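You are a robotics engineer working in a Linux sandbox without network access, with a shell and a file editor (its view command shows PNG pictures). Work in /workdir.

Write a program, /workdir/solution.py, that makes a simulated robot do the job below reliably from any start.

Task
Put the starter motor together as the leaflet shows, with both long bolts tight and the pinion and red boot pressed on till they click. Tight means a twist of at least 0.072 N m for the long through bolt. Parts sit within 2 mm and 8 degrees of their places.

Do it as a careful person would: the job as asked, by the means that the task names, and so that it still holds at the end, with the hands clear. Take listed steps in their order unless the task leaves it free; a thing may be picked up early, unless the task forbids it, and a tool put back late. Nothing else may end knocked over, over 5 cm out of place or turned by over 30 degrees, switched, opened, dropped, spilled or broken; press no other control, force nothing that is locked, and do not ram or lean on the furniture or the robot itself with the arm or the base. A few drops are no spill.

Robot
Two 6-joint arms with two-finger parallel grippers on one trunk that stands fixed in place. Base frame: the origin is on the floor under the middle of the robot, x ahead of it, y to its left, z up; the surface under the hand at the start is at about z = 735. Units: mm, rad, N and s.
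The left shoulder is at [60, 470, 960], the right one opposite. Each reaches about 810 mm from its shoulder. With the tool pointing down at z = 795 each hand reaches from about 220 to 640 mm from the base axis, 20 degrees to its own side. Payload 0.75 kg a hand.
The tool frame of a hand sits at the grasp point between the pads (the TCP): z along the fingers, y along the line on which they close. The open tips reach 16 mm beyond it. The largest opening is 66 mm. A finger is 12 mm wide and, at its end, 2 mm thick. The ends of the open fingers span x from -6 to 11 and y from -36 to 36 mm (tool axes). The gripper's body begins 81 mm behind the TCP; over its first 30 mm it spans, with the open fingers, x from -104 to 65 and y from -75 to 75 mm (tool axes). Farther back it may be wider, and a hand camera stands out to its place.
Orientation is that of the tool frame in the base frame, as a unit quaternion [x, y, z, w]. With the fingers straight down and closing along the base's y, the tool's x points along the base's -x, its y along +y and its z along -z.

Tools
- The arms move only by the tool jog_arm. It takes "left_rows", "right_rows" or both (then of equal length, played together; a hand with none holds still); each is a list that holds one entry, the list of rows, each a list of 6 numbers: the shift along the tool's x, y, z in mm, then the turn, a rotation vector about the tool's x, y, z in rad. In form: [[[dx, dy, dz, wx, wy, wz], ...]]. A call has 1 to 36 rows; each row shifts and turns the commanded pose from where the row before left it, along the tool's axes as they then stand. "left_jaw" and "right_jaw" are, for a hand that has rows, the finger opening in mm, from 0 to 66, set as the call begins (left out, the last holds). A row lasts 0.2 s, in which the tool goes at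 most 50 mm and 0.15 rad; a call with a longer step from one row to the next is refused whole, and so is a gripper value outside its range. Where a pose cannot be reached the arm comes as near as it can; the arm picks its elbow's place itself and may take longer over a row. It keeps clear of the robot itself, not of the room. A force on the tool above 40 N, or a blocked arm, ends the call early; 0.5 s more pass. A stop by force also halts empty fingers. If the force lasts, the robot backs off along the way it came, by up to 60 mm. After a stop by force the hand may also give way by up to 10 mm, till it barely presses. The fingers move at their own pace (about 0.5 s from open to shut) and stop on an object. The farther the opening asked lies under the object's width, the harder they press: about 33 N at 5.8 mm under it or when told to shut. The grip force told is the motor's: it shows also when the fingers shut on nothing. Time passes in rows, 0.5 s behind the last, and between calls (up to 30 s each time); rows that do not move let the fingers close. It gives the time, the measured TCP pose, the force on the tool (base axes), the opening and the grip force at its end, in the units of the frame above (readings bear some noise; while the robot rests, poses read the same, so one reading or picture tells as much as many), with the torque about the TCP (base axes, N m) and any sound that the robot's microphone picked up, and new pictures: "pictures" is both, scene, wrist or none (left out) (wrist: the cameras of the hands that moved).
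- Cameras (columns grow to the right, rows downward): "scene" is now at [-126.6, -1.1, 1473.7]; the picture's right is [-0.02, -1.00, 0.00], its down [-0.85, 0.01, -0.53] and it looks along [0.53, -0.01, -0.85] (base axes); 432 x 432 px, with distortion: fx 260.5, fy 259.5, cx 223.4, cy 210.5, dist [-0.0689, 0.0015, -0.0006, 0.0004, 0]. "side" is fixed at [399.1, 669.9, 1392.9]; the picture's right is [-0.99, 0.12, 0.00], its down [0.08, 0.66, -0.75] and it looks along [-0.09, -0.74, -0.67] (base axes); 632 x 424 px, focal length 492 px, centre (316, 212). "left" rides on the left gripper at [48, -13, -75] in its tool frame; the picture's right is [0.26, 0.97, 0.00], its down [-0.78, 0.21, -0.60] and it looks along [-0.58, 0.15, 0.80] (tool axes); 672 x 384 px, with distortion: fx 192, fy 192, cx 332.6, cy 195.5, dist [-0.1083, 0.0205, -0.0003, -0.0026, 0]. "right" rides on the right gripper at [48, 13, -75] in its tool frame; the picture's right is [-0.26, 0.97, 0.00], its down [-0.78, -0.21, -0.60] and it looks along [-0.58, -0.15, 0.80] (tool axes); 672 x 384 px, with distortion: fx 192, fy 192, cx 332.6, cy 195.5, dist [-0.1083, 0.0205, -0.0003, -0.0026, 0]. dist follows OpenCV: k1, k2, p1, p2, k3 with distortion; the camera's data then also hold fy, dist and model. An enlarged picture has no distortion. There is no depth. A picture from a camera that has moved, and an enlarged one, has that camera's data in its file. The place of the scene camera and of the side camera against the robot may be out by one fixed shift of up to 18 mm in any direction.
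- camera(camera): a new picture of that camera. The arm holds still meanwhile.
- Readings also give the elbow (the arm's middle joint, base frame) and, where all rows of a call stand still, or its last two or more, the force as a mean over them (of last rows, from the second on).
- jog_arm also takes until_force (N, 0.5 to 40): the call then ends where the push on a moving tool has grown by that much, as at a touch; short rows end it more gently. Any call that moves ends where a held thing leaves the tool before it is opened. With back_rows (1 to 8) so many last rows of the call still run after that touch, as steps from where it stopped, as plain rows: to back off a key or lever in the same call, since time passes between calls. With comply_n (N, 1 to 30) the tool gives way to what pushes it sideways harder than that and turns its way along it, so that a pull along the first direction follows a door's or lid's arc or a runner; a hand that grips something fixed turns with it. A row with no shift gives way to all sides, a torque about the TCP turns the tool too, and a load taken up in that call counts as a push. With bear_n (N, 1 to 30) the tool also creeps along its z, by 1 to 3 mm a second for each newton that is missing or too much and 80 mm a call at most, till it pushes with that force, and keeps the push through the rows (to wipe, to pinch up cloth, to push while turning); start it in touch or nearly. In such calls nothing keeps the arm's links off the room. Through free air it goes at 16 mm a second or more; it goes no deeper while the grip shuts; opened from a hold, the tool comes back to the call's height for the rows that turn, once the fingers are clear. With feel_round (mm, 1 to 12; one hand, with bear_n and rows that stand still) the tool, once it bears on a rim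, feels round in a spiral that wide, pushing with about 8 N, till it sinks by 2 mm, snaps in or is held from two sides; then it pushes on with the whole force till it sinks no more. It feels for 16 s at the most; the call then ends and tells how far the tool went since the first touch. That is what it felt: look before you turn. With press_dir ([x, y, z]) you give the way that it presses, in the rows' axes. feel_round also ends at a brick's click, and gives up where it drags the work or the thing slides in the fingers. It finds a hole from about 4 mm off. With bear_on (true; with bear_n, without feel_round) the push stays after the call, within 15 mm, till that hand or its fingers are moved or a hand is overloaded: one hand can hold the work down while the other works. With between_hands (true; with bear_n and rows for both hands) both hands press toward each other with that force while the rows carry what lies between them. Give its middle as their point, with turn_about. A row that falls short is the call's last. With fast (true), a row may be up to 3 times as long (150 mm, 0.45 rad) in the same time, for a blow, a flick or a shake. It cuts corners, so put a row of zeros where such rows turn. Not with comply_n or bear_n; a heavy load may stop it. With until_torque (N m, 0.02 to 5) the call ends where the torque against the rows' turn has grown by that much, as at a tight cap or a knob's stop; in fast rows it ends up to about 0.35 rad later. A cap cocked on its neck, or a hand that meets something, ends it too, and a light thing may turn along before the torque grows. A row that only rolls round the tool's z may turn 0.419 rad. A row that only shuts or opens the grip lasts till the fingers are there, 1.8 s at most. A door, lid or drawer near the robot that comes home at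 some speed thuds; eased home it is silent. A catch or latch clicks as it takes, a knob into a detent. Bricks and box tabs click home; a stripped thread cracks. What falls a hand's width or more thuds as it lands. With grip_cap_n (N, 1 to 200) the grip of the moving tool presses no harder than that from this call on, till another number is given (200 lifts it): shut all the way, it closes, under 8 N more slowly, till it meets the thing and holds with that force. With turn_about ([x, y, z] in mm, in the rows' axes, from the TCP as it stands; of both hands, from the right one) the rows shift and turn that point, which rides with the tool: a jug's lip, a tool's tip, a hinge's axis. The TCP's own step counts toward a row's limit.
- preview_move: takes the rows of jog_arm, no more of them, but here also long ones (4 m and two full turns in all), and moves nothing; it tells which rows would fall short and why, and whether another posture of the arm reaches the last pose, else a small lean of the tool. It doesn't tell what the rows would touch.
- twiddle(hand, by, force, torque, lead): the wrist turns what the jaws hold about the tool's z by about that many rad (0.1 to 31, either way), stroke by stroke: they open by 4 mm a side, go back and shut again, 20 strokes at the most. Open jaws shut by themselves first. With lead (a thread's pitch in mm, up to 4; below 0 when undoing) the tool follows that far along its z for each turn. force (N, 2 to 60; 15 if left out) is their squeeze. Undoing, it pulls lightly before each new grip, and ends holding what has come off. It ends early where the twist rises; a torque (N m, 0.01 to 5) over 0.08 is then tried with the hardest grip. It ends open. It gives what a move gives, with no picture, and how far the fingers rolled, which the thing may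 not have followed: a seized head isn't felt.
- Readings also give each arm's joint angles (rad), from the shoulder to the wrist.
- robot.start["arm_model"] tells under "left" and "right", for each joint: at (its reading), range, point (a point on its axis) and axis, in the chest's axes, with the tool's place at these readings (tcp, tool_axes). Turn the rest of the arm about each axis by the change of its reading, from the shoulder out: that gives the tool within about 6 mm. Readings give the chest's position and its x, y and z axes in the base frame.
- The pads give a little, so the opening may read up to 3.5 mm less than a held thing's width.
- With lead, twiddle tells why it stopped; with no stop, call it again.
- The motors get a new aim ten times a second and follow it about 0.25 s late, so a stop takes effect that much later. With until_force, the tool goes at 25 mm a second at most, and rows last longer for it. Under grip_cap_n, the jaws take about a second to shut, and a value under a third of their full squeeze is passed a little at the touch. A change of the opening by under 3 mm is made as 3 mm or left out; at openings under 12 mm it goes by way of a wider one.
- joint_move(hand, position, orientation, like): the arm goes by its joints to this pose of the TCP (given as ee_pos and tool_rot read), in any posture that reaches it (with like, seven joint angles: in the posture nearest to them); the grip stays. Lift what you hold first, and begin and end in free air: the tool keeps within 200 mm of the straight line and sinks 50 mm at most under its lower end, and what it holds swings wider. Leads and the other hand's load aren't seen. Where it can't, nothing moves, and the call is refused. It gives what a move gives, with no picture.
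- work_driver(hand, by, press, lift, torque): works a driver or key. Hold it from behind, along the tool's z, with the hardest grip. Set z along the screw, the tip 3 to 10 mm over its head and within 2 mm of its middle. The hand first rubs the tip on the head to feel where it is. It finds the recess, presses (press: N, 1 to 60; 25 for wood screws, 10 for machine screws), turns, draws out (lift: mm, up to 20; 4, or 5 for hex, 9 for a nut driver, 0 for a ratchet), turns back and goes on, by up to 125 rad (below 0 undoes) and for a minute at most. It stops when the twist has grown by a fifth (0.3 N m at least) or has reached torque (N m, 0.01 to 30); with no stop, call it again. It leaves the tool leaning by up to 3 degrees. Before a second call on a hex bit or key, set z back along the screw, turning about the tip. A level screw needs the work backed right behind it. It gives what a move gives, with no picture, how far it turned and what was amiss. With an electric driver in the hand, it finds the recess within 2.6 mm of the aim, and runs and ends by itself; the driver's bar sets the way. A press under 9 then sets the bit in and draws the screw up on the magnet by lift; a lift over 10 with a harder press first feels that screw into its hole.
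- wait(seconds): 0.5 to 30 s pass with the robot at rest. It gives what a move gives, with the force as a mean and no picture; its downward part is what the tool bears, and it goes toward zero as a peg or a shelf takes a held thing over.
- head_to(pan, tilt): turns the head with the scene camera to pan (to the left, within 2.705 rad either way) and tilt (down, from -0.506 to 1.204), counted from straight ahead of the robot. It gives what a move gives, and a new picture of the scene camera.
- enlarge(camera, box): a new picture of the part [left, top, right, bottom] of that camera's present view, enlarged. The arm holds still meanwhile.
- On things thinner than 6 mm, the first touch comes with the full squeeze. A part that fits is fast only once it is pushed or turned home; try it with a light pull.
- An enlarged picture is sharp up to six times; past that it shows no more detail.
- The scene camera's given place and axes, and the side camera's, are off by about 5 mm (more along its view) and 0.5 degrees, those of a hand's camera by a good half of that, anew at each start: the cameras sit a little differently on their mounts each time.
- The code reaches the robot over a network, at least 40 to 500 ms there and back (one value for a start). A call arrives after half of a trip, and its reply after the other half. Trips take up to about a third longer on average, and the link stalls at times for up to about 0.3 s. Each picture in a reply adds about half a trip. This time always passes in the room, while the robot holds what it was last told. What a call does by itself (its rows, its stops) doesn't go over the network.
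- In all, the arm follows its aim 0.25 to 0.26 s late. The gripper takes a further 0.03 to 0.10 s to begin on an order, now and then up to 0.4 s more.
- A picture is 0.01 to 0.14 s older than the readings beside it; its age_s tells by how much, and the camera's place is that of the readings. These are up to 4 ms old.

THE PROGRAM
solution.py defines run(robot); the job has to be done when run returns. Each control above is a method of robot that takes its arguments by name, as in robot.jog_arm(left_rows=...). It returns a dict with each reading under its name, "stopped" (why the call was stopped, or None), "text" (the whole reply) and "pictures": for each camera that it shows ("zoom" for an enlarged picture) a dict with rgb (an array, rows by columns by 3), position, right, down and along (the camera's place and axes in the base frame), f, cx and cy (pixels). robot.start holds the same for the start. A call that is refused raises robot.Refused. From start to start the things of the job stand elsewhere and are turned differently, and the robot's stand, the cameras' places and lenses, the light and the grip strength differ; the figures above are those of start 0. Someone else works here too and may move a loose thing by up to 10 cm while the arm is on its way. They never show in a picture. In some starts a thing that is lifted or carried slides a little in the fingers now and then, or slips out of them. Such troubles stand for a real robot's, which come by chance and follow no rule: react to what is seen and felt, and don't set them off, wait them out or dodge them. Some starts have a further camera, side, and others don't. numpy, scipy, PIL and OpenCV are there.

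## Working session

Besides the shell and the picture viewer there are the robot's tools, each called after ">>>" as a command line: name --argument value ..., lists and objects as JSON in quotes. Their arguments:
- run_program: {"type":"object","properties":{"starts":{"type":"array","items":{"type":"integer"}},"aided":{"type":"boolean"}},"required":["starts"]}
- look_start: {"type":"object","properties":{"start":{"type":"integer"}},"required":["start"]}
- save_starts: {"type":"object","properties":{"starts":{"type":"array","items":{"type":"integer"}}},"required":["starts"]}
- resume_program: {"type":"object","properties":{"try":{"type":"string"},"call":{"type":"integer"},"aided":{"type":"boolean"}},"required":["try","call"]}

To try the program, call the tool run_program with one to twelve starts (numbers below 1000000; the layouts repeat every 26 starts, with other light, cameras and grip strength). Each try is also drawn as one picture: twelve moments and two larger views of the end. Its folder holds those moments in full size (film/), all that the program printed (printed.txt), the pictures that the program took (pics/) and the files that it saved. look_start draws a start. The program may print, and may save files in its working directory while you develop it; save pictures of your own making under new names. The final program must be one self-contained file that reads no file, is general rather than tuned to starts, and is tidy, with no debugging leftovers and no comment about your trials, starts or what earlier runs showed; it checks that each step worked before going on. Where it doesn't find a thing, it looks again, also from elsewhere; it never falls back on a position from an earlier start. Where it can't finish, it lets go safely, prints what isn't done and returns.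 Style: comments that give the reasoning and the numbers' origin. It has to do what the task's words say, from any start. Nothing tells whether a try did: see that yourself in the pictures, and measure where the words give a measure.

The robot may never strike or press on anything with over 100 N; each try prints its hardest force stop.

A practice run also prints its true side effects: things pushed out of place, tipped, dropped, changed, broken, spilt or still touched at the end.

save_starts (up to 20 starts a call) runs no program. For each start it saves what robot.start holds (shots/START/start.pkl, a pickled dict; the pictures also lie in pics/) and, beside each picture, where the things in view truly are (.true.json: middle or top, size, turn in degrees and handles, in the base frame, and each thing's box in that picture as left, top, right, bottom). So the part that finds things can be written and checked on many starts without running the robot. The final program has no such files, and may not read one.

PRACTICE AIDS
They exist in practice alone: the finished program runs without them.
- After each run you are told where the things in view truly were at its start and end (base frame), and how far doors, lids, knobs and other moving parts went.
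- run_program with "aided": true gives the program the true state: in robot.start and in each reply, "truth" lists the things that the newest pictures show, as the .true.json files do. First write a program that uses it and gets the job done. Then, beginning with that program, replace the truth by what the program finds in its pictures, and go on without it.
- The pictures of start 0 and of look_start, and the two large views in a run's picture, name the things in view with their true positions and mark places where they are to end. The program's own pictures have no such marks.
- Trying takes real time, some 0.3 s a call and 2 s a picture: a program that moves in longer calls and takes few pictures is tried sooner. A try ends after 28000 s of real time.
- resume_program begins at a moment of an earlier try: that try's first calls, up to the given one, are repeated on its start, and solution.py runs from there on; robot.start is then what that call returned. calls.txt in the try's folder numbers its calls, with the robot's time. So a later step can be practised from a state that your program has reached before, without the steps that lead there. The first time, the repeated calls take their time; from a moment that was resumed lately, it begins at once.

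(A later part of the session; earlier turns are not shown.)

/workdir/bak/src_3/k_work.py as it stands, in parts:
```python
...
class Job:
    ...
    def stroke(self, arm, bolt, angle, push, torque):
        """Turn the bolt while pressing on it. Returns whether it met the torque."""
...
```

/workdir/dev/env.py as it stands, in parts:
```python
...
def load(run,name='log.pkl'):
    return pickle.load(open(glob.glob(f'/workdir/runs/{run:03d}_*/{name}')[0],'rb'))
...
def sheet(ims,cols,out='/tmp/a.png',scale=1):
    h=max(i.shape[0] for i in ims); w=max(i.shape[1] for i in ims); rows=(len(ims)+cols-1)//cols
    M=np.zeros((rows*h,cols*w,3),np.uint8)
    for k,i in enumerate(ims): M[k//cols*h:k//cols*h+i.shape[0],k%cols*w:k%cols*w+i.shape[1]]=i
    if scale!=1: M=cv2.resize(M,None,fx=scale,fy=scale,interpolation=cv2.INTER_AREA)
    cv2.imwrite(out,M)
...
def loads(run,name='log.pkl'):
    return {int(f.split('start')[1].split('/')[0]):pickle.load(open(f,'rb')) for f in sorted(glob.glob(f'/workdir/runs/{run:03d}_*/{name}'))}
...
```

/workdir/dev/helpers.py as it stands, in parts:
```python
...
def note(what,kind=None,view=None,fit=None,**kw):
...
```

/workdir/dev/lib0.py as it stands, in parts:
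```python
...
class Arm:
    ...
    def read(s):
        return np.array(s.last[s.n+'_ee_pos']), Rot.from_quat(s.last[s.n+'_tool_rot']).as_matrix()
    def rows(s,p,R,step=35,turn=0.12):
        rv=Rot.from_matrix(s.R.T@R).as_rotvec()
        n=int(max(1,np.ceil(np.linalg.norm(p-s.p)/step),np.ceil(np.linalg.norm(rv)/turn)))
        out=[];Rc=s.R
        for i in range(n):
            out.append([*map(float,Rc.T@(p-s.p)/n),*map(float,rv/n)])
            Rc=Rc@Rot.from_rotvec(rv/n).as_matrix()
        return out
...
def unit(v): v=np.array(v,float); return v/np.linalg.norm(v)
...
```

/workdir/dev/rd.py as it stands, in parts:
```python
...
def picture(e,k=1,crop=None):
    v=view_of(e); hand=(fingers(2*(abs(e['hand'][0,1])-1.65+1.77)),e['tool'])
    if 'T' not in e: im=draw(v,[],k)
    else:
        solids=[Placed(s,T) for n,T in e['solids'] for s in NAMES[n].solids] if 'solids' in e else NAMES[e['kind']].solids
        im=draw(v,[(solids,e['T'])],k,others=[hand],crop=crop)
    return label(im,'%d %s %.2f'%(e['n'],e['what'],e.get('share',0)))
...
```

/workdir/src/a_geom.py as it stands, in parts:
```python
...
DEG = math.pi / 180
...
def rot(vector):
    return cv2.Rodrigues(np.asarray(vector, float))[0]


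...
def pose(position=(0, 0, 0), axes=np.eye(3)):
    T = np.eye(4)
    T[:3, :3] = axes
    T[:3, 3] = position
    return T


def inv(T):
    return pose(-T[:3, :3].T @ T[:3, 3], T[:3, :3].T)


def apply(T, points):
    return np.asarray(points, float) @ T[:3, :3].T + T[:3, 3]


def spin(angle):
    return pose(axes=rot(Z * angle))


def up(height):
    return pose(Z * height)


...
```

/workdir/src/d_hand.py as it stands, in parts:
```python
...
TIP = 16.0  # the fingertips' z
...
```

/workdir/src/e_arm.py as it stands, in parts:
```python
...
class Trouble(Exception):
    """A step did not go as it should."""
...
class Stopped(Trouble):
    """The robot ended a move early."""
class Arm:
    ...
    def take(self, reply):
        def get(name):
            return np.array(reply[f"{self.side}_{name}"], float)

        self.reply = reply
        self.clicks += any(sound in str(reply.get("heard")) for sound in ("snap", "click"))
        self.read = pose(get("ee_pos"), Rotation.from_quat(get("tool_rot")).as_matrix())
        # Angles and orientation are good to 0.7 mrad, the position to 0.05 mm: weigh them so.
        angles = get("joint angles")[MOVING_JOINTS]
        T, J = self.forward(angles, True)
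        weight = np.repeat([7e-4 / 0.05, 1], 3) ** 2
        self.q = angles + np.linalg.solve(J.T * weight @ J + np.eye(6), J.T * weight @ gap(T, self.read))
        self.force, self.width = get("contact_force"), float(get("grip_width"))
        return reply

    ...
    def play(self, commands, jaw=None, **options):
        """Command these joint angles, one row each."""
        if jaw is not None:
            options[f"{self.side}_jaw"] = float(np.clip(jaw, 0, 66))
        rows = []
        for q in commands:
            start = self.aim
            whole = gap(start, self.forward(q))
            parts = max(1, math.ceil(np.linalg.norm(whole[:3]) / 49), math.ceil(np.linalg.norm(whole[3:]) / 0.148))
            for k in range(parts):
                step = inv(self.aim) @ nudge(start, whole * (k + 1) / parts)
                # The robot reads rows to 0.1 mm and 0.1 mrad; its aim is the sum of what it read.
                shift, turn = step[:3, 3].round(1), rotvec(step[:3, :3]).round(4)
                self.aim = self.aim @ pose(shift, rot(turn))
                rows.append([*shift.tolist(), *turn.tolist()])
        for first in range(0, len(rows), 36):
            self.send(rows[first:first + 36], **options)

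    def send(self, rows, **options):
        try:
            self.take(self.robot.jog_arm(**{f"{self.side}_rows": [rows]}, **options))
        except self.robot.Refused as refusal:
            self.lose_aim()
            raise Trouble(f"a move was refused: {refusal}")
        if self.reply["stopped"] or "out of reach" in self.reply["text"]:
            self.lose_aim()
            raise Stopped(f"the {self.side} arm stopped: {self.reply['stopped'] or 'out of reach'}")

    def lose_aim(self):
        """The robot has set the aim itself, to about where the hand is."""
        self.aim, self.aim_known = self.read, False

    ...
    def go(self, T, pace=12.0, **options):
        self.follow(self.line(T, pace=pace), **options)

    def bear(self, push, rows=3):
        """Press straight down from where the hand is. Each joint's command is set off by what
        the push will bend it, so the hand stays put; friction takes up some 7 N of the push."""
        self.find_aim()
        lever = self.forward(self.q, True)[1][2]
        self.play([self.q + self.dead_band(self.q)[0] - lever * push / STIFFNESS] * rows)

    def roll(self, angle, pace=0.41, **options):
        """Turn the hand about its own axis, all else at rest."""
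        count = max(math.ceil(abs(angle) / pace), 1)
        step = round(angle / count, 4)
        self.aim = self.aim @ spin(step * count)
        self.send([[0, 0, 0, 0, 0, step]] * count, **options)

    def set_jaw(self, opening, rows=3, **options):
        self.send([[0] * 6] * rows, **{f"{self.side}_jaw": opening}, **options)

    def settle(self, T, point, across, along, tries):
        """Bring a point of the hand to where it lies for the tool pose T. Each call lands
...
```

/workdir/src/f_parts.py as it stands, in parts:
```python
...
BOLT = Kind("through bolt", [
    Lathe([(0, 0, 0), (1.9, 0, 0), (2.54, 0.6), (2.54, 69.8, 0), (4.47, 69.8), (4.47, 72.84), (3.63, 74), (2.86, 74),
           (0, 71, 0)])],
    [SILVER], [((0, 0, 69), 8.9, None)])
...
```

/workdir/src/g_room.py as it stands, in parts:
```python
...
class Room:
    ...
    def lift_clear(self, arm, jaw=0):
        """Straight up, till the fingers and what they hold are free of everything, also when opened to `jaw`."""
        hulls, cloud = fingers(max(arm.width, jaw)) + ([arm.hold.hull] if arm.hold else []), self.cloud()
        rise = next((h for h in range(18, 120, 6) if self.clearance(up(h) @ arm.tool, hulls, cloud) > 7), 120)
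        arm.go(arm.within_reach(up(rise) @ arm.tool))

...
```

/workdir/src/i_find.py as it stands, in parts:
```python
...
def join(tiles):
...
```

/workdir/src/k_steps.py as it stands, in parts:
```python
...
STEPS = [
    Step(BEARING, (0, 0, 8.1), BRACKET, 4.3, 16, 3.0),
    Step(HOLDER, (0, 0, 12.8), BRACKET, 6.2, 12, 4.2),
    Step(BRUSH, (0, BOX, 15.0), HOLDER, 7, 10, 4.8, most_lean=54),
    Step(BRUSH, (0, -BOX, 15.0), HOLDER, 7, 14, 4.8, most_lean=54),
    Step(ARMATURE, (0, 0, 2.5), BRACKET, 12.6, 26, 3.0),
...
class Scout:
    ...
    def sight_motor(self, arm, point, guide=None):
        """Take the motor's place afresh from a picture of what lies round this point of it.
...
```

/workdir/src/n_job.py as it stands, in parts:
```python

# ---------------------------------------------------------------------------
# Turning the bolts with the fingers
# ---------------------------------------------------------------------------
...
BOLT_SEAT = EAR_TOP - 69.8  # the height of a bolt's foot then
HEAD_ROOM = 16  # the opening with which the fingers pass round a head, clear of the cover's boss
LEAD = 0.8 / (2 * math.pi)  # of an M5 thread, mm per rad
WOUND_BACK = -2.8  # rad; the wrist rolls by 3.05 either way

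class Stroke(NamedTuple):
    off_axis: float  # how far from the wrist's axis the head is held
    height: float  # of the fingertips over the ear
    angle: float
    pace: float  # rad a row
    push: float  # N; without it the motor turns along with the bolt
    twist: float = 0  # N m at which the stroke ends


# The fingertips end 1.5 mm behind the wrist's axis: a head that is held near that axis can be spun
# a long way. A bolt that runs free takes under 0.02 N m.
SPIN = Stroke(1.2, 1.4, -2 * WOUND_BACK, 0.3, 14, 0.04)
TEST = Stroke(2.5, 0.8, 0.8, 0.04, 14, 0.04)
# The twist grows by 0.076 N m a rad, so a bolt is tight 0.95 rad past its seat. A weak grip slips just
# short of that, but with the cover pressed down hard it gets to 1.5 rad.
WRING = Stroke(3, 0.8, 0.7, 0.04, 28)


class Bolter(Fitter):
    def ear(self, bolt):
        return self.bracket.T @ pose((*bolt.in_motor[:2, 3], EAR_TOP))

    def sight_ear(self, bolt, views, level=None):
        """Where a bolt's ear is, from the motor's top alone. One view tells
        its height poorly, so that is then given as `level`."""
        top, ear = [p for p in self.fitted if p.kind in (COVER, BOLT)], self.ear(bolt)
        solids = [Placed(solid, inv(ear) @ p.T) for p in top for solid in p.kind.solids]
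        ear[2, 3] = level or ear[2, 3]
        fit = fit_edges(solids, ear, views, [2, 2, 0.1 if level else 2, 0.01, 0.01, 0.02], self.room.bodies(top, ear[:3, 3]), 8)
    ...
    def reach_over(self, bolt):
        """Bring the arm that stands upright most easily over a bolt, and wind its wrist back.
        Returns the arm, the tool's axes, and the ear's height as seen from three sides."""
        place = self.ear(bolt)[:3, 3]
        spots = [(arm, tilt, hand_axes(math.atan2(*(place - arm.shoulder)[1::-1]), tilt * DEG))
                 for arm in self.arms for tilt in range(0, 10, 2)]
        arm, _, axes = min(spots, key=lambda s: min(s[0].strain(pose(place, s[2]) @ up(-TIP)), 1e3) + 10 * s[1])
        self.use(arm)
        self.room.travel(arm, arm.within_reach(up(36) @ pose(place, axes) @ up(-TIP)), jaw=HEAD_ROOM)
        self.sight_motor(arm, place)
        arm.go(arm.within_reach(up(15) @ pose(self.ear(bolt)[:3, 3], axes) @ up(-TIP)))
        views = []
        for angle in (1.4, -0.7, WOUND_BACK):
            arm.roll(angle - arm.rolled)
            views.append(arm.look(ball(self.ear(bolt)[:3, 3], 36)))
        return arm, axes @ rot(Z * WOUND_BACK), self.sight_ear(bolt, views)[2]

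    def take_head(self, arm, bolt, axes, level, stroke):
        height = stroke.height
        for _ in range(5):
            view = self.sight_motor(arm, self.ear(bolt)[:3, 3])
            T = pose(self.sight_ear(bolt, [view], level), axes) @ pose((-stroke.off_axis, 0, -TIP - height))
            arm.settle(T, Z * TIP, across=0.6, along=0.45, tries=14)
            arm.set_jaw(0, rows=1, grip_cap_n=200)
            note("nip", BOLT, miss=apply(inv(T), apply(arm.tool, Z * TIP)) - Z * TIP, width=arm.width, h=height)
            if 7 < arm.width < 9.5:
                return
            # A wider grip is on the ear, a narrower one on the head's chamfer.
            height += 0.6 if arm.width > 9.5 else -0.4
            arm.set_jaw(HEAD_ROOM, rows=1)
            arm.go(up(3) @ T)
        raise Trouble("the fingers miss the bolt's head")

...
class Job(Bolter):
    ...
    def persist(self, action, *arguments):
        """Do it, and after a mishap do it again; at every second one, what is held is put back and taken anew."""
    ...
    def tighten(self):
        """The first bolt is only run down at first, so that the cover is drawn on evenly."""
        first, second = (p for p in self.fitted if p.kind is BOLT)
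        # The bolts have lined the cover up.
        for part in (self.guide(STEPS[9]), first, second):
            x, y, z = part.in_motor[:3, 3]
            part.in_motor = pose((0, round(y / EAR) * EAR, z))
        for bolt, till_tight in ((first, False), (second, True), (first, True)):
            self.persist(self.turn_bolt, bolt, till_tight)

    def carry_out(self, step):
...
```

```bash
cd /workdir
python3 - <<'EOF'
s=open('src/n_job.py').read()
a=s.index('class Stroke(NamedTuple)'); b=s.index('class Bolter')
s=s[:a]+'''class Stroke(NamedTuple):
    off_axis: float  # how far from the wrist's axis the head is held
    height: float  # of the fingertips over the ear
    least_width: float  # a grip that reads less is too high on the head
    angle: float
    pace: float  # rad a row
    push: float  # N; without it the motor turns along with the bolt
    twist: float = 0  # N m at which the stroke ends


# The fingertips end 1.5 mm behind the wrist's axis: a head that is held near that axis can be spun
# a long way. A bolt that runs free takes under 0.02 N m.
SPIN = Stroke(1.2, 1.3, 7.0, -2 * WOUND_BACK, 0.3, 14, 0.04)
TEST = Stroke(2.5, 0.6, 7.65, 0.8, 0.04, 14, 0.04)
# The twist grows by 0.076 N m a rad, so a bolt is tight 0.95 rad past its seat. Fingers that squeeze
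# with 33 N slip at about 0.09 N m; while they slip slowly, the bolt creeps on by 0.005 N m a stroke.
WRING = Stroke(3, 0.6, 7.65, 0.72, 0.01, 26)
TIGHT, TWIST_PER_N, CREEP = 0.072, 0.09 / 33, 0.005


class Seat:
    """A hand's place over a bolt: the tool's axes, and the ear's height as the hand has come to know it."""

    def __init__(self, bolt, arm, axes, level):
        self.bolt, self.arm, self.axes, self.level, self.squeeze = bolt, arm, axes, level, 0


'''+s[b:]
s=s.replace('''        """Bring the arm that stands upright most easily over a bolt, and wind its wrist back.
        Returns the arm, the tool's axes, and the ear's height as seen from three sides."""''','''        """Bring the arm that stands upright most easily over a bolt, and wind its wrist back;
        on the way it sees the ear from three sides."""''')
s=s.replace('return arm, axes @ rot(Z * WOUND_BACK), self.sight_ear(bolt, views)[2]','return Seat(bolt, arm, axes @ rot(Z * WOUND_BACK), self.sight_ear(bolt, views)[2])')
a=s.index('    def take_head(self'); b=s.index('# ---------------------------------------------------------------------------\n# The whole job')
s=s[:a]+'''    def take_head(self, seat, stroke):
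        arm, bolt, level = seat.arm, seat.bolt, seat.level
        for _ in range(6):
            view = self.sight_motor(arm, self.ear(bolt)[:3, 3])
            ear = np.r_[self.sight_ear(bolt, [view], level)[:2], seat.level]
            T = pose(ear, seat.axes) @ pose((-stroke.off_axis, 0, -TIP - stroke.height))
            arm.settle(T, Z * TIP, across=0.6, along=0.45, tries=12)
            arm.set_jaw(0, rows=1, grip_cap_n=200)
            note("nip", BOLT, miss=apply(inv(T), apply(arm.tool, Z * TIP)) - Z * TIP, width=arm.width, h=seat.level - level)
            if stroke.least_width < arm.width < 9.5:
                seat.squeeze = arm.squeeze
                return
            # A wider grip is on the ear.
            seat.level += 0.5 if arm.width > 9.5 else -0.3
            arm.set_jaw(HEAD_ROOM, rows=1)
            arm.go(up(2) @ T)
        raise Trouble("the fingers miss the bolt's head")

    def turn(self, seat, stroke):
        """One stroke with a fresh grip. Returns why it ended early, or None."""
        arm, bolt = seat.arm, seat.bolt
        self.take_head(seat, stroke)
        arm.bear(stroke.push, 2)
        ended, start = None, arm.rolled
        try:
            arm.roll(stroke.angle, stroke.pace, **({"until_torque": stroke.twist} if stroke.twist else {}))
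        except Stopped as stop:
            ended = "held" if "torque" in str(stop) else "slipped"
        bolt.in_motor[2, 3] = max(bolt.in_motor[2, 3] - (arm.rolled - start) * LEAD, BOLT_SEAT)
        note("stroke", BOLT, twist=stroke.twist, ended=ended, turned=arm.rolled - start, F=arm.force, width=arm.width, y=bolt.in_motor[1, 3])
        arm.bear(0, 2)
        arm.set_jaw(HEAD_ROOM, rows=1)
        arm.roll(WOUND_BACK - arm.rolled)
        return ended

    def run_down(self, seat):
        """Spin a bolt down till it resists, some seven strokes."""
        if not any(self.turn(seat, SPIN) for _ in range(12)):
            raise Trouble("a bolt does not come down on its seat")

    def draw_on(self, bolt):
        seat = self.reach_over(bolt)
        self.run_down(seat)
        self.room.lift_clear(seat.arm)

    def make_tight(self, bolt):
        """Wring a seated bolt to a third over the mark, for longer the weaker the grip. It then
        has to hold against the mark, or against nearly as much as a weak grip can give."""
        seat = self.reach_over(bolt)
        for _ in range(3):
            self.run_down(seat)
            if self.turn(seat, TEST) != "held":
                continue
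            slips_at = TWIST_PER_N * seat.squeeze
            for _ in range(1 + max(math.ceil((4 / 3 * TIGHT - slips_at) / CREEP), 1)):
                self.turn(seat, WRING)
            proof = TEST._replace(angle=0.3, pace=0.02, twist=round(min(TIGHT, 0.8 * slips_at), 3))
            for _ in range(3):
                if self.turn(seat, proof) == "held":
                    return self.room.lift_clear(seat.arm)
                self.turn(seat, WRING)
        raise Trouble("a bolt does not get tight")


'''+s[b:]
s=s.replace('''        for bolt, till_tight in ((first, False), (second, True), (first, True)):
            self.persist(self.turn_bolt, bolt, till_tight)
''','''        for action, bolt in ((self.draw_on, first), (self.make_tight, second), (self.make_tight, first)):
            self.persist(action, bolt)
''')
open('src/n_job.py','w').write(s)
s=open('src/e_arm.py').read()
s=s.replace('''        self.force, self.width = get("contact_force"), float(get("grip_width"))
''','''        self.force, self.width, self.squeeze = get("contact_force"), float(get("grip_width")), float(get("grip_force"))
''')
s=s.replace('''        self.aim = self.aim @ spin(step * count)
        self.send([[0, 0, 0, 0, 0, step]] * count, **options)
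''','''        self.aim = self.aim @ spin(step * count)
        self.send([[0, 0, 0, 0, 0, step]] * count, **options)
''')
s=s.replace('''        for first in range(0, len(rows), 36):
            self.send(rows[first:first + 36], **options)

    def send(self, rows, **options):
        try:
            self.take(self.robot.jog_arm(**{f"{self.side}_rows": [rows]}, **options))
        except self.robot.Refused as refusal:
            self.lose_aim()
            raise Trouble(f"a move was refused: {refusal}")
        if self.reply["stopped"] or "out of reach" in self.reply["text"]:
            self.lose_aim()
            raise Stopped(f"the {self.side} arm stopped: {self.reply['stopped'] or 'out of reach'}")
''','''        self.send(rows, **options)

    def send(self, rows, **options):
        for first in range(0, len(rows), 36):
            try:
                self.take(self.robot.jog_arm(**{f"{self.side}_rows": [rows[first:first + 36]]}, **options))
            except self.robot.Refused as refusal:
                self.lose_aim()
                raise Trouble(f"a move was refused: {refusal}")
            if self.reply["stopped"] or "out of reach" in self.reply["text"]:
                self.lose_aim()
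                raise Stopped(f"the {self.side} arm stopped: {self.reply['stopped'] or 'out of reach'}")
''')
open('src/e_arm.py','w').write(s)
EOF
sed -n 1,184p src/b_shapes.py | grep -n "def visible_edges" -A28; python3 dev/br.py 47 39 32 | grep -E "==|boot|pini"
```

```text
165:def visible_edges(solids, T, view, pitch, others=()):
166-    """The edge points and tangents (model frame) of a body that the view shows."""
167-    eye = apply(inv(T), view.eye)
168-    points, tangents = map(np.vstack, zip(*(s.edges(eye, pitch) for s in solids)))
169-    world = apply(T, points)
170-    keep = view.shows(world, 3)
171-    points, tangents, world = points[keep], tangents[keep], world[keep]
172-    rays = world - view.eye
173-    reach = np.linalg.norm(rays, axis=1)
174-    # A ray that grazes a round wall meets it a little before the outline: try
175-    # a ray 0.12 mm to either side, and take the point if either gets there.
176-    side = unit(np.cross(rays, tangents @ T[:3, :3].T))
177-    own = [depth_along([(solids, T)], view.eye, rays + k * 0.12 * side) for k in (-1, 1)]
178-    keep = np.maximum(*own) > 1 - 0.3 / reach
179-    # What other bodies hide is known less well, so keep 0.8 mm from their outlines.
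180-    others = [*others, *view.near]
181-    if others:
182-        for k in (-1, 1):
183-            keep[keep] = depth_along(others, view.eye, (rays + k * 0.8 * side)[keep]) > 1 - 1.0 / reach[keep]
184-    return points[keep], tangents[keep]
== start 32
846 pini r36/11 |1
877 pini l7/1 p15 p18 <snap> p22
900 boot r51/15 |12 |10 H934[0.4 -0.1 -2.3|0.1 13.1 -0.5]0.60 | {941 right arm stopped: out of reach} M947:0.38 {947 boot sits badly in fingers}
963 boot r51/15 |2 =>2.0 0.56
996 boot l11/4 p14 p19 p24 p29 p30 p33 <snap> p35
== start 39
776 pini r6/1 |1 =>1.1 0.62
802 pini r7/1 <snap> p14
817 *boot r78/18
837 boot r51/17 |14 |14 |14 |14 |15 |13 |14 |13 |12 |14 {944 boot does not go in} |13 |14 |14 |13 |14 |14 |13 |4 =>2.7 0.56
1024 boot r17/6 p10 p16 p23 p26 p29 p33 {1038 right arm stopped:  3 (right hand): force on tool passed its l}
1041 boot r17/6 p10 p15 p24 p27 p29 p31 p35 {1060 right arm stopped:  3 (right hand): force on tool passed its l}
1063 boot r17/6 p9 p14 p23 p30 p31 p32 p35 {1081 right arm stopped:  3 (right hand): force on tool passed its l}
1084 boot r17/6 p11 p16 p24 p28 p30 p32 p34 {1103 right arm stopped:  3 (right hand): force on tool passed its l}
1106 boot r17/6 p13 p15 p23 p27 p30 p34 p36 <snap> {1127 right arm stopped:  3 (right hand): force on tool passed its l}
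```

```bash
cd /workdir; rm -f /tmp/a.png; python3 dev/rd.py 47 39 835-890 | cut -c1-150 | grep -v "^[0-9]* [0-9]*s motor" | head -40; python3 dev/rd.py 47 39 1000-1040 | cut -c1-150 | head -24;  cat > /tmp/q.py <<'EOF'
exec(open('/workdir/dev/rd.py').read().split("if __name__")[0])
d=pickle.load(open('/workdir/runs/047_start39/log.pkl','rb'))
E=[e for e in d['log'] if e['tag']=='note' and 'pic' in e]
ims=[picture(e) for e in E if 855<e['n']<868][:2]+[picture(e) for e in E if 1020<e['n']<1030][:4]
sheet(ims,2)
EOF
python3 /tmp/q.py
```

```text
837 1418s locate boot 0.60
837 1418s plan boot cost=16.50 arm=right lean=51
839 1424s pregrasp boot 0.59
842 1429s grasp boot [0.1 -0.2 -0.5]
844 1432s shut boot width=12.90
846 1434s hold boot [1.1 -0.1 0.3|0.2 -0.6 0.3] 0.51
849 1447s hold boot [-0.0 -0.0 0.2|0.0 0.3 -0.0] 0.52
853 1453s hold boot [0.5 0.1 -0.9|0.2 0.1 -0.1] 0.53
859 1462s settled boot [-0.8 0.4 0.9]
   lower 14.5(-0.0,1.5) 14.2(0.3,2.0)
863 1467s hold boot [0.1 0.1 -0.1|-0.1 0.2 -0.7] 0.53
869 1476s settled boot [-0.9 0.6 -0.1]
   lower 14.4(-0.9,1.3) 14.1(0.1,3.3)
873 1481s hold boot [0.0 0.0 -0.0|0.1 0.2 -0.2] 0.52
879 1490s settled boot [-0.9 0.3 0.1]
   lower 14.1(-0.3,0.7) 13.8(0.4,2.6)
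883 1495s hold boot [0.2 0.1 -0.4|-0.0 0.1 -0.3] 0.53
888 1503s settled boot [-0.7 0.1 0.2]
   lower 13.9(0.4,0.8) 14.1(0.9,1.8)
1000 1660s hold boot [-0.1 -0.1 0.2|0.3 -0.0 -0.3] 0.52
1001 1660s motor brack [0.1 0.2 -0.1|0.0 0.0 -0.8] 0.59
1005 1668s settled boot [-0.6 0.1 0.6]
   lower 12.9(0.5,0.2) 13.0(2.1,2.5)
1009 1672s hold boot [0.2 0.0 -0.2|0.2 0.1 -0.0] 0.52
1010 1672s motor brack [-0.1 1.4 -0.0|-0.1 -0.0 -2.2] 0.57
1015 1682s settled boot [-1.0 -0.7 0.2]
   lower 10.1(0.2,-0.7) 4.2(-0.0,-1.4) 3.7(2.1,1.1)
1023 1693s motor brack [0.0 1.2 -0.1|0.0 -0.1 -1.9] 0.55
1024 1693s inspect boot [-0.6 0.3 2.7|-0.2 -0.4 0.3] free=[-0.7 0.2 2.9|-0.2 -0.5 0.6] free_share=0.56 0.56
1024 1693s plan boot cost=5.79 arm=right lean=17.00
1026 1702s motor brack [0.2 0.5 0.6|0.1 -0.2 0.2] 0.44
1028 1706s motor brack [-0.5 -0.2 0.0|-0.1 0.1 -0.0] 0.40
1031 1713s touch boot [0.2 0.1 1.0|0.1 0.1 -0.2] F=[-3.2 -3.5 -1.0]
1032 1714s press boot push=14 F=[0.1 0.0 10.0]
1033 1716s press boot push=20 F=[2.7 4.1 16.2]
1034 1718s press boot push=25 F=[4.1 5.7 23.3]
1035 1720s press boot push=29 F=[2.3 4.0 26.3]
1036 1723s press boot push=32 F=[2.5 3.3 28.7]
1037 1729s press boot push=35 F=[3.1 3.9 32.7]
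1038 jog_arm {} ['stopped in row 3 (right hand): the force on the tool passed its limit at 41 N (the readings are from after the']
1038 1730s trouble  why=the right arm stopped: stopped in row 3 (right hand): the force on the tool passed its limit at 41 N (the readings are from af
```

View /tmp/a.png

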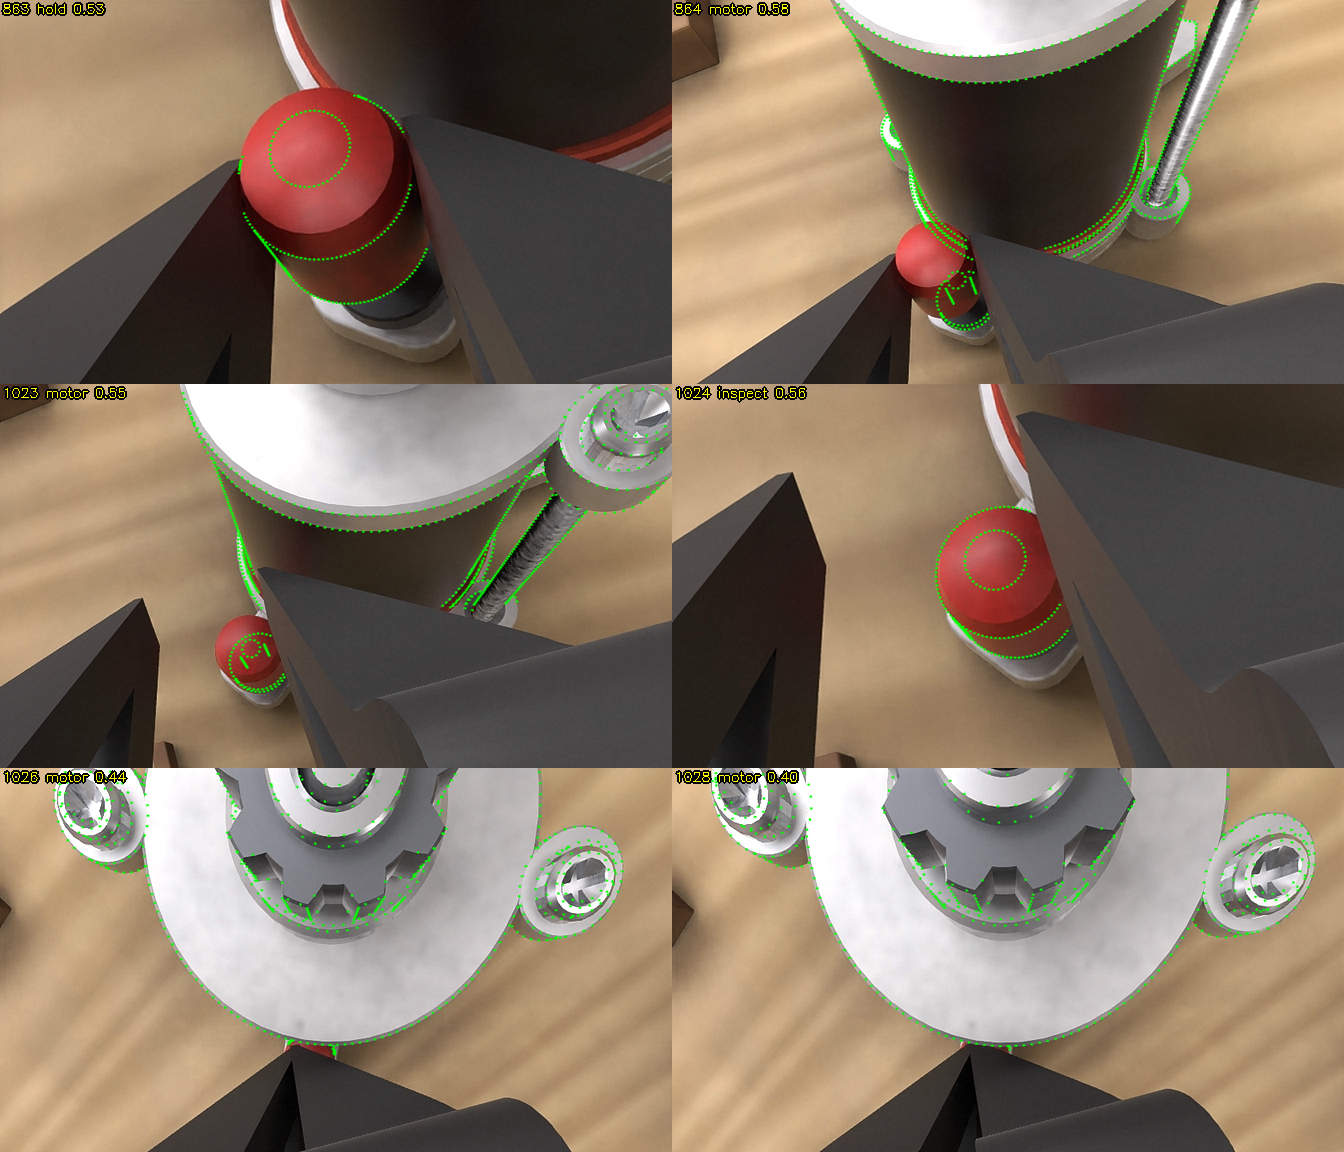

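```bash
cd /workdir; cat > dev/bias.py <<'EOF'
"""bias.py RUNS: per part: blocked heights over the mouth, and offset (along the line of sight, aside) once in"""
exec(open('/workdir/dev/rd.py').read().split("if __name__")[0])
import collections
S={s.kind.name:s for s in STEPS}; out=collections.defaultdict(list)
for run in sys.argv[1:]:
  for s,d in loads(int(run)).items():
    los=None; cur=[]; blocked=[]
    for e in d['log']:
        if e['tag']!='note': continue
        if e['what']=='hold': los=unit(e['T'][:3,3]-e['cam'][:3,3])
        if e['what']=='plan': blocked=[]
        if e['what']=='lower': cur.append(e)
        elif cur:
            st=S[cur[0]['kind']]; h=cur[-1]['h']; f=unit(los*[1,1,0])[:2]
            if h<st.inside:
                i=next(c for c in cur if c['h']<st.mouth-1.5)
                out[st.kind.name].append('%d:%s(%.1f,%.1f)v%.0f e%.1f'%(s,''.join('%+.1f'%(b-st.mouth) for b in blocked[:5]),i['off']@f,f[0]*i['off'][1]-f[1]*i['off'][0],math.acos(-los[2])/DEG,h)); blocked=[]
            else: blocked.append(h)
            cur=[]
for k,v in out.items(): print(k,' | '.join(v))
EOF
python3 dev/bias.py 47
```

```text
bearing 16:(-0.3,0.5)v28 e0.7 | 26:(3.2,-1.2)v43 e1.9 | 27:(-0.1,0.7)v25 e0.3 | 29:(0.4,-0.2)v31 e0.1 | 32:(1.2,-0.2)v37 e0.3 | 39:(0.3,-0.5)v36 e0.3
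brush holder 16:(0.7,0.8)v34 e-0.1 | 26:-0.0(1.5,1.0)v48 e0.6 | 27:-0.1(1.2,0.1)v42 e0.5 | 29:-0.2(0.5,0.4)v47 e0.1 | 32:(0.1,0.1)v37 e0.9 | 39:(-0.3,-0.2)v57 e-0.4
brush 16:(0.1,-0.2)v32 e0.0 | 16:(0.4,-0.2)v48 e-0.4 | 26:-0.9+0.2+0.3(1.6,0.5)v48 e2.5 | 26:-0.0(-0.1,1.5)v41 e0.6 | 27:(0.1,-0.5)v46 e0.8 | 27:(0.9,0.2)v29 e0.7 | 29:(0.2,-0.2)v6 e1.4 | 29:(0.4,0.0)v31 e0.6 | 32:(-0.1,0.2)v35 e0.3 | 32:-1.0+1.9-0.3-0.9(2.3,-0.3)v50 e1.4 | 39:(-0.7,0.4)v36 e-0.2 | 39:+0.2(-0.3,-0.1)v35 e0.0
armature 16:(-1.3,0.2)v29 e-0.0 | 26:+0.0-0.0(-2.0,-0.7)v32 e0.3 | 27:(-2.3,0.2)v43 e-0.3 | 29:-8.0(1.0,0.8)v7 e-0.0 | 32:-0.9-0.9(-1.6,0.1)v27 e-0.3 | 39:(-1.6,-0.9)v41 e-0.9
housing 16:(-1.3,0.3)v25 e-1.3 | 27:-30.6(0.2,1.3)v39 e0.0 | 32:(-1.8,0.9)v32 e-1.8 | 39:(-0.5,-0.9)v49 e-1.5
shim 16:(0.1,-0.0)v46 e-0.1 | 27:(-0.1,0.1)v25 e-1.2 | 32:(1.1,0.5)v56 e0.4 | 39:(1.3,0.1)v29 e-0.2
nose cover 16:(0.4,0.1)v41 e0.8 | 27:(-1.0,-0.6)v23 e0.8 | 32:(-0.9,-0.8)v48 e1.0 | 39:(0.7,-0.4)v35 e0.2
through bolt 16:(-1.2,0.1)v23 e0.7 | 16:(-1.8,-0.0)v32 e0.6 | 27:(0.7,0.8)v16 e-0.0 | 27:(-2.5,-0.4)v15 e0.2 | 32:-0.8(-0.1,0.7)v28 e1.0 | 32:(0.2,-1.0)v32 e2.0 | 39:(0.6,0.0)v19 e-0.4 | 39:(0.9,0.1)v26 e0.0
pinion 32:(0.1,0.3)v59 e0.7 | 39:(0.1,-0.3)v31 e0.5
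boot 32:(-0.1,0.1)v71 e2.4 | 39:+1.8+1.7+1.4+1.7+2.2(-0.1,-0.8)v20 e3.7
```

```bash
cd /workdir; ls; wc -l src/*; cat dev/build.sh; cat dev/t7.py; cat dev/helpers.py
```

```text
bak
dev
pics
runs
shots
solution.py
src
start0
    83 src/a_geom.py
   184 src/b_shapes.py
   210 src/c_view.py
    39 src/d_hand.py
   309 src/e_arm.py
   146 src/f_parts.py
   142 src/g_room.py
    77 src/h_calibrate.py
   181 src/i_find.py
   153 src/j_plan.py
   246 src/k_steps.py
   118 src/l_hands.py
   208 src/m_fit.py
   257 src/n_job.py
    14 src/z_run.py
  2367 total
#!/bin/bash
# build.sh [test file]  : solution.py = src parts (+ dev helpers + test)
cd /workdir
if [ -z "$1" ]; then cat src/[a-z]_*.py > solution.py; else cat src/[a-y]_*.py dev/helpers.py "$1" > solution.py; fi
python3 -m py_compile solution.py && rm -rf __pycache__
def go_on(robot,job,first=0):
    try:
        for i,(what,action) in list(enumerate(job.tasks()))[first:]:
            note('begin',None,task=i); action(); save(robot)
        note('end'); print('DONE')
    except Trouble as e: print('GAVE UP',what,e)
    except Exception as e: print(traceback.format_exc()[-500:])
    try: job.stand_back()
    except Exception as e: print(traceback.format_exc()[-300:])
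    save(robot); print('cpu %.0f'%time.process_time())
def run(robot):
    robot=Recorder(robot); job=JOB[0]=Job(robot); go_on(robot,job)


# ---- dev helpers
import pickle, time, traceback
np.set_printoptions(precision=2,suppress=True,linewidth=170)
LOG=[]
def slim(r): return {k:v for k,v in r.items() if k not in('pictures','text','truth')}
def pack(pic): return {**pic,'rgb':cv2.imencode('.png',pic['rgb'])[1]}
def save(robot,name='log.pkl',**kw):
    pickle.dump(dict(start=dict(robot.start),log=LOG,**kw),open(name,'wb'))
KINDS={'bracket':BRACKET,'bearing':BEARING,'holder':HOLDER,'brush':BRUSH,'armature':ARMATURE,'ring':RING,'housing':HOUSING,'shim':SHIM,'cover':COVER,'bolt':BOLT,'pinion':PINION,'boot':BOOT}
def truth_parts(truth):
    out=[]
    for t in truth:
        k=KINDS.get(t['name'].split()[-1])
        if k:
            p=Part(k); p.T=pose(t['centre'])@spin((t['yaw']+90)*DEG)@pose(-k.middle); p.truth=t
            if k is BRACKET: p.T=pose([*t['centre'][:2],745])@spin((t['yaw']+90)*DEG)
            out.append(p)
    return out
def odd(t): return [l for l in t.split('\n') if not l.startswith(('left','right','clock','chest','head','stops so far'))]
ROBOT=[None]; EVENTS=[]
class Recorder:
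    def __init__(s,robot): s._r=robot; s.start=robot.start; s.Refused=robot.Refused; s.n=0; s.clock=0; ROBOT[0]=s
    def __getattr__(s,name):
        f=getattr(s._r,name)
        def call(**k):
            r=f(**k); s.n+=1; s.clock=r.get('clock',s.clock)
            if name not in('enlarge','camera','head_to'):
                kk={a:b for a,b in k.items() if 'rows' not in a}
                LOG.append(dict(tag='call',name=name,n=s.n,args=kk,text=r['text'] if name!='jog_arm' or r['stopped'] or 'bear_n' in k or odd(r['text']) else None,reply=slim(r)))
            else:
                s.pic=list(r['pictures'].values())[0]
                if k.get('camera')=='scene': LOG.append(dict(tag='tile',n=s.n,pic=pack(s.pic)))
            return r
        return call
def note(what,kind=None,view=None,fit=None,**kw):
    r=ROBOT[0]; e=dict(tag='note',what=what,kind=kind and kind.name,n=r.n,t=r.clock,**kw)
    if 'solids' in e: e['solids']=[(p.kind.name,p.in_motor) for p in JOB[0].fitted]
    if view is not None:
        if not hasattr(view,'packed'): view.packed=dict(rgb=cv2.imencode('.jpg',view.rgb,[cv2.IMWRITE_JPEG_QUALITY,97,cv2.IMWRITE_JPEG_SAMPLING_FACTOR,cv2.IMWRITE_JPEG_SAMPLING_FACTOR_444])[1],f=view.f[0],fy=view.f[1],cx=view.centre[0],cy=view.centre[1],dist=view.dist)
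        e.update(pic=view.packed,cam=view.T,tool=view.tool,w=getattr(view,'width_',None),hand=np.array([h.corners for h in view.near[0][0]][0]))
        j=JOB[0]; e['world']=[(p.kind.name,p.T) for p in j.room.parts if p.T is not None]; e['board']=j.room.board
        e['held']=j.hold and (j.hold.part.kind.name,j.hold.T)
    if fit is not None: e.update(T=fit.T,share=fit.share,length=fit.length)
    if view is None and JOB[0]: e['state']=dump_state(JOB[0])
    LOG.append(e)
JOB=[None]

def dump_state(j):
    A=[dict(errors=a.errors.copy(),mount=a.mount,drift=a.drift.copy(),aim=a.aim,aim_known=a.aim_known,q=a.q,clicks=a.clicks,read=a.read,width=a.width,force=a.force) for a in j.arms]
    h=j.hold
    return dict(arms=A,parts=[{k:v for k,v in vars(p).items() if k!='kind'} for p in j.room.parts],board=j.room.board,walls=[w.corners for w in j.room.walls[1:]],clutter=j.room.clutter,home=j.home,
        scene=j.scene and (j.scene.T,j.scene.f,j.scene.centre,j.scene.dist,j.scene.rgb.shape),
        hold=h and dict(arm=j.arms.index(h.arm),part=j.room.parts.index(h.part),grasp=tuple(h.grasp),rest={k:v for k,v in vars(h).items() if k not in('arm','part','grasp')}))
def resume_job(robot,run,call):
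    """robot: the live one; returns (Recorder, Job) in the state logged at that call"""
    d=pickle.load(open('/workdir/runs/%s/log.pkl'%run,'rb')); now=robot.start
    robot=Recorder(robot); robot.start=d['start']; robot.n=call; job=JOB[0]=Job(robot)
    S=[e['state'] for e in d['log'] if 'state' in e and e['n']==call]
    if not S:
        for a in job.arms: a.take(now); a.lose_aim()
        return robot,job
    S=S[-1]
    for a,s in zip(job.arms,S['arms']): vars(a).update(s)
    for p,s in zip(job.room.parts,S['parts']): vars(p).update(s)
    job.room.board=S['board']; job.room.walls+= [Hull(c,False) for c in S['walls']]; job.room.clutter=S['clutter']; job.home=S.get('home')
    T,f,c,dist,shape=S['scene']; job.scene=View(dict(rgb=np.zeros(shape,np.uint8),f=f[0],fy=f[1],cx=c[0],cy=c[1],dist=dist),T)
    if S['hold']:
        h=S['hold']; H=job.arms[h['arm']].hold=Hold.__new__(Hold); vars(H).update(h['rest'],arm=job.arms[h['arm']],part=job.room.parts[h['part']],grasp=Grasp(*h['grasp']))
    return robot,job
```

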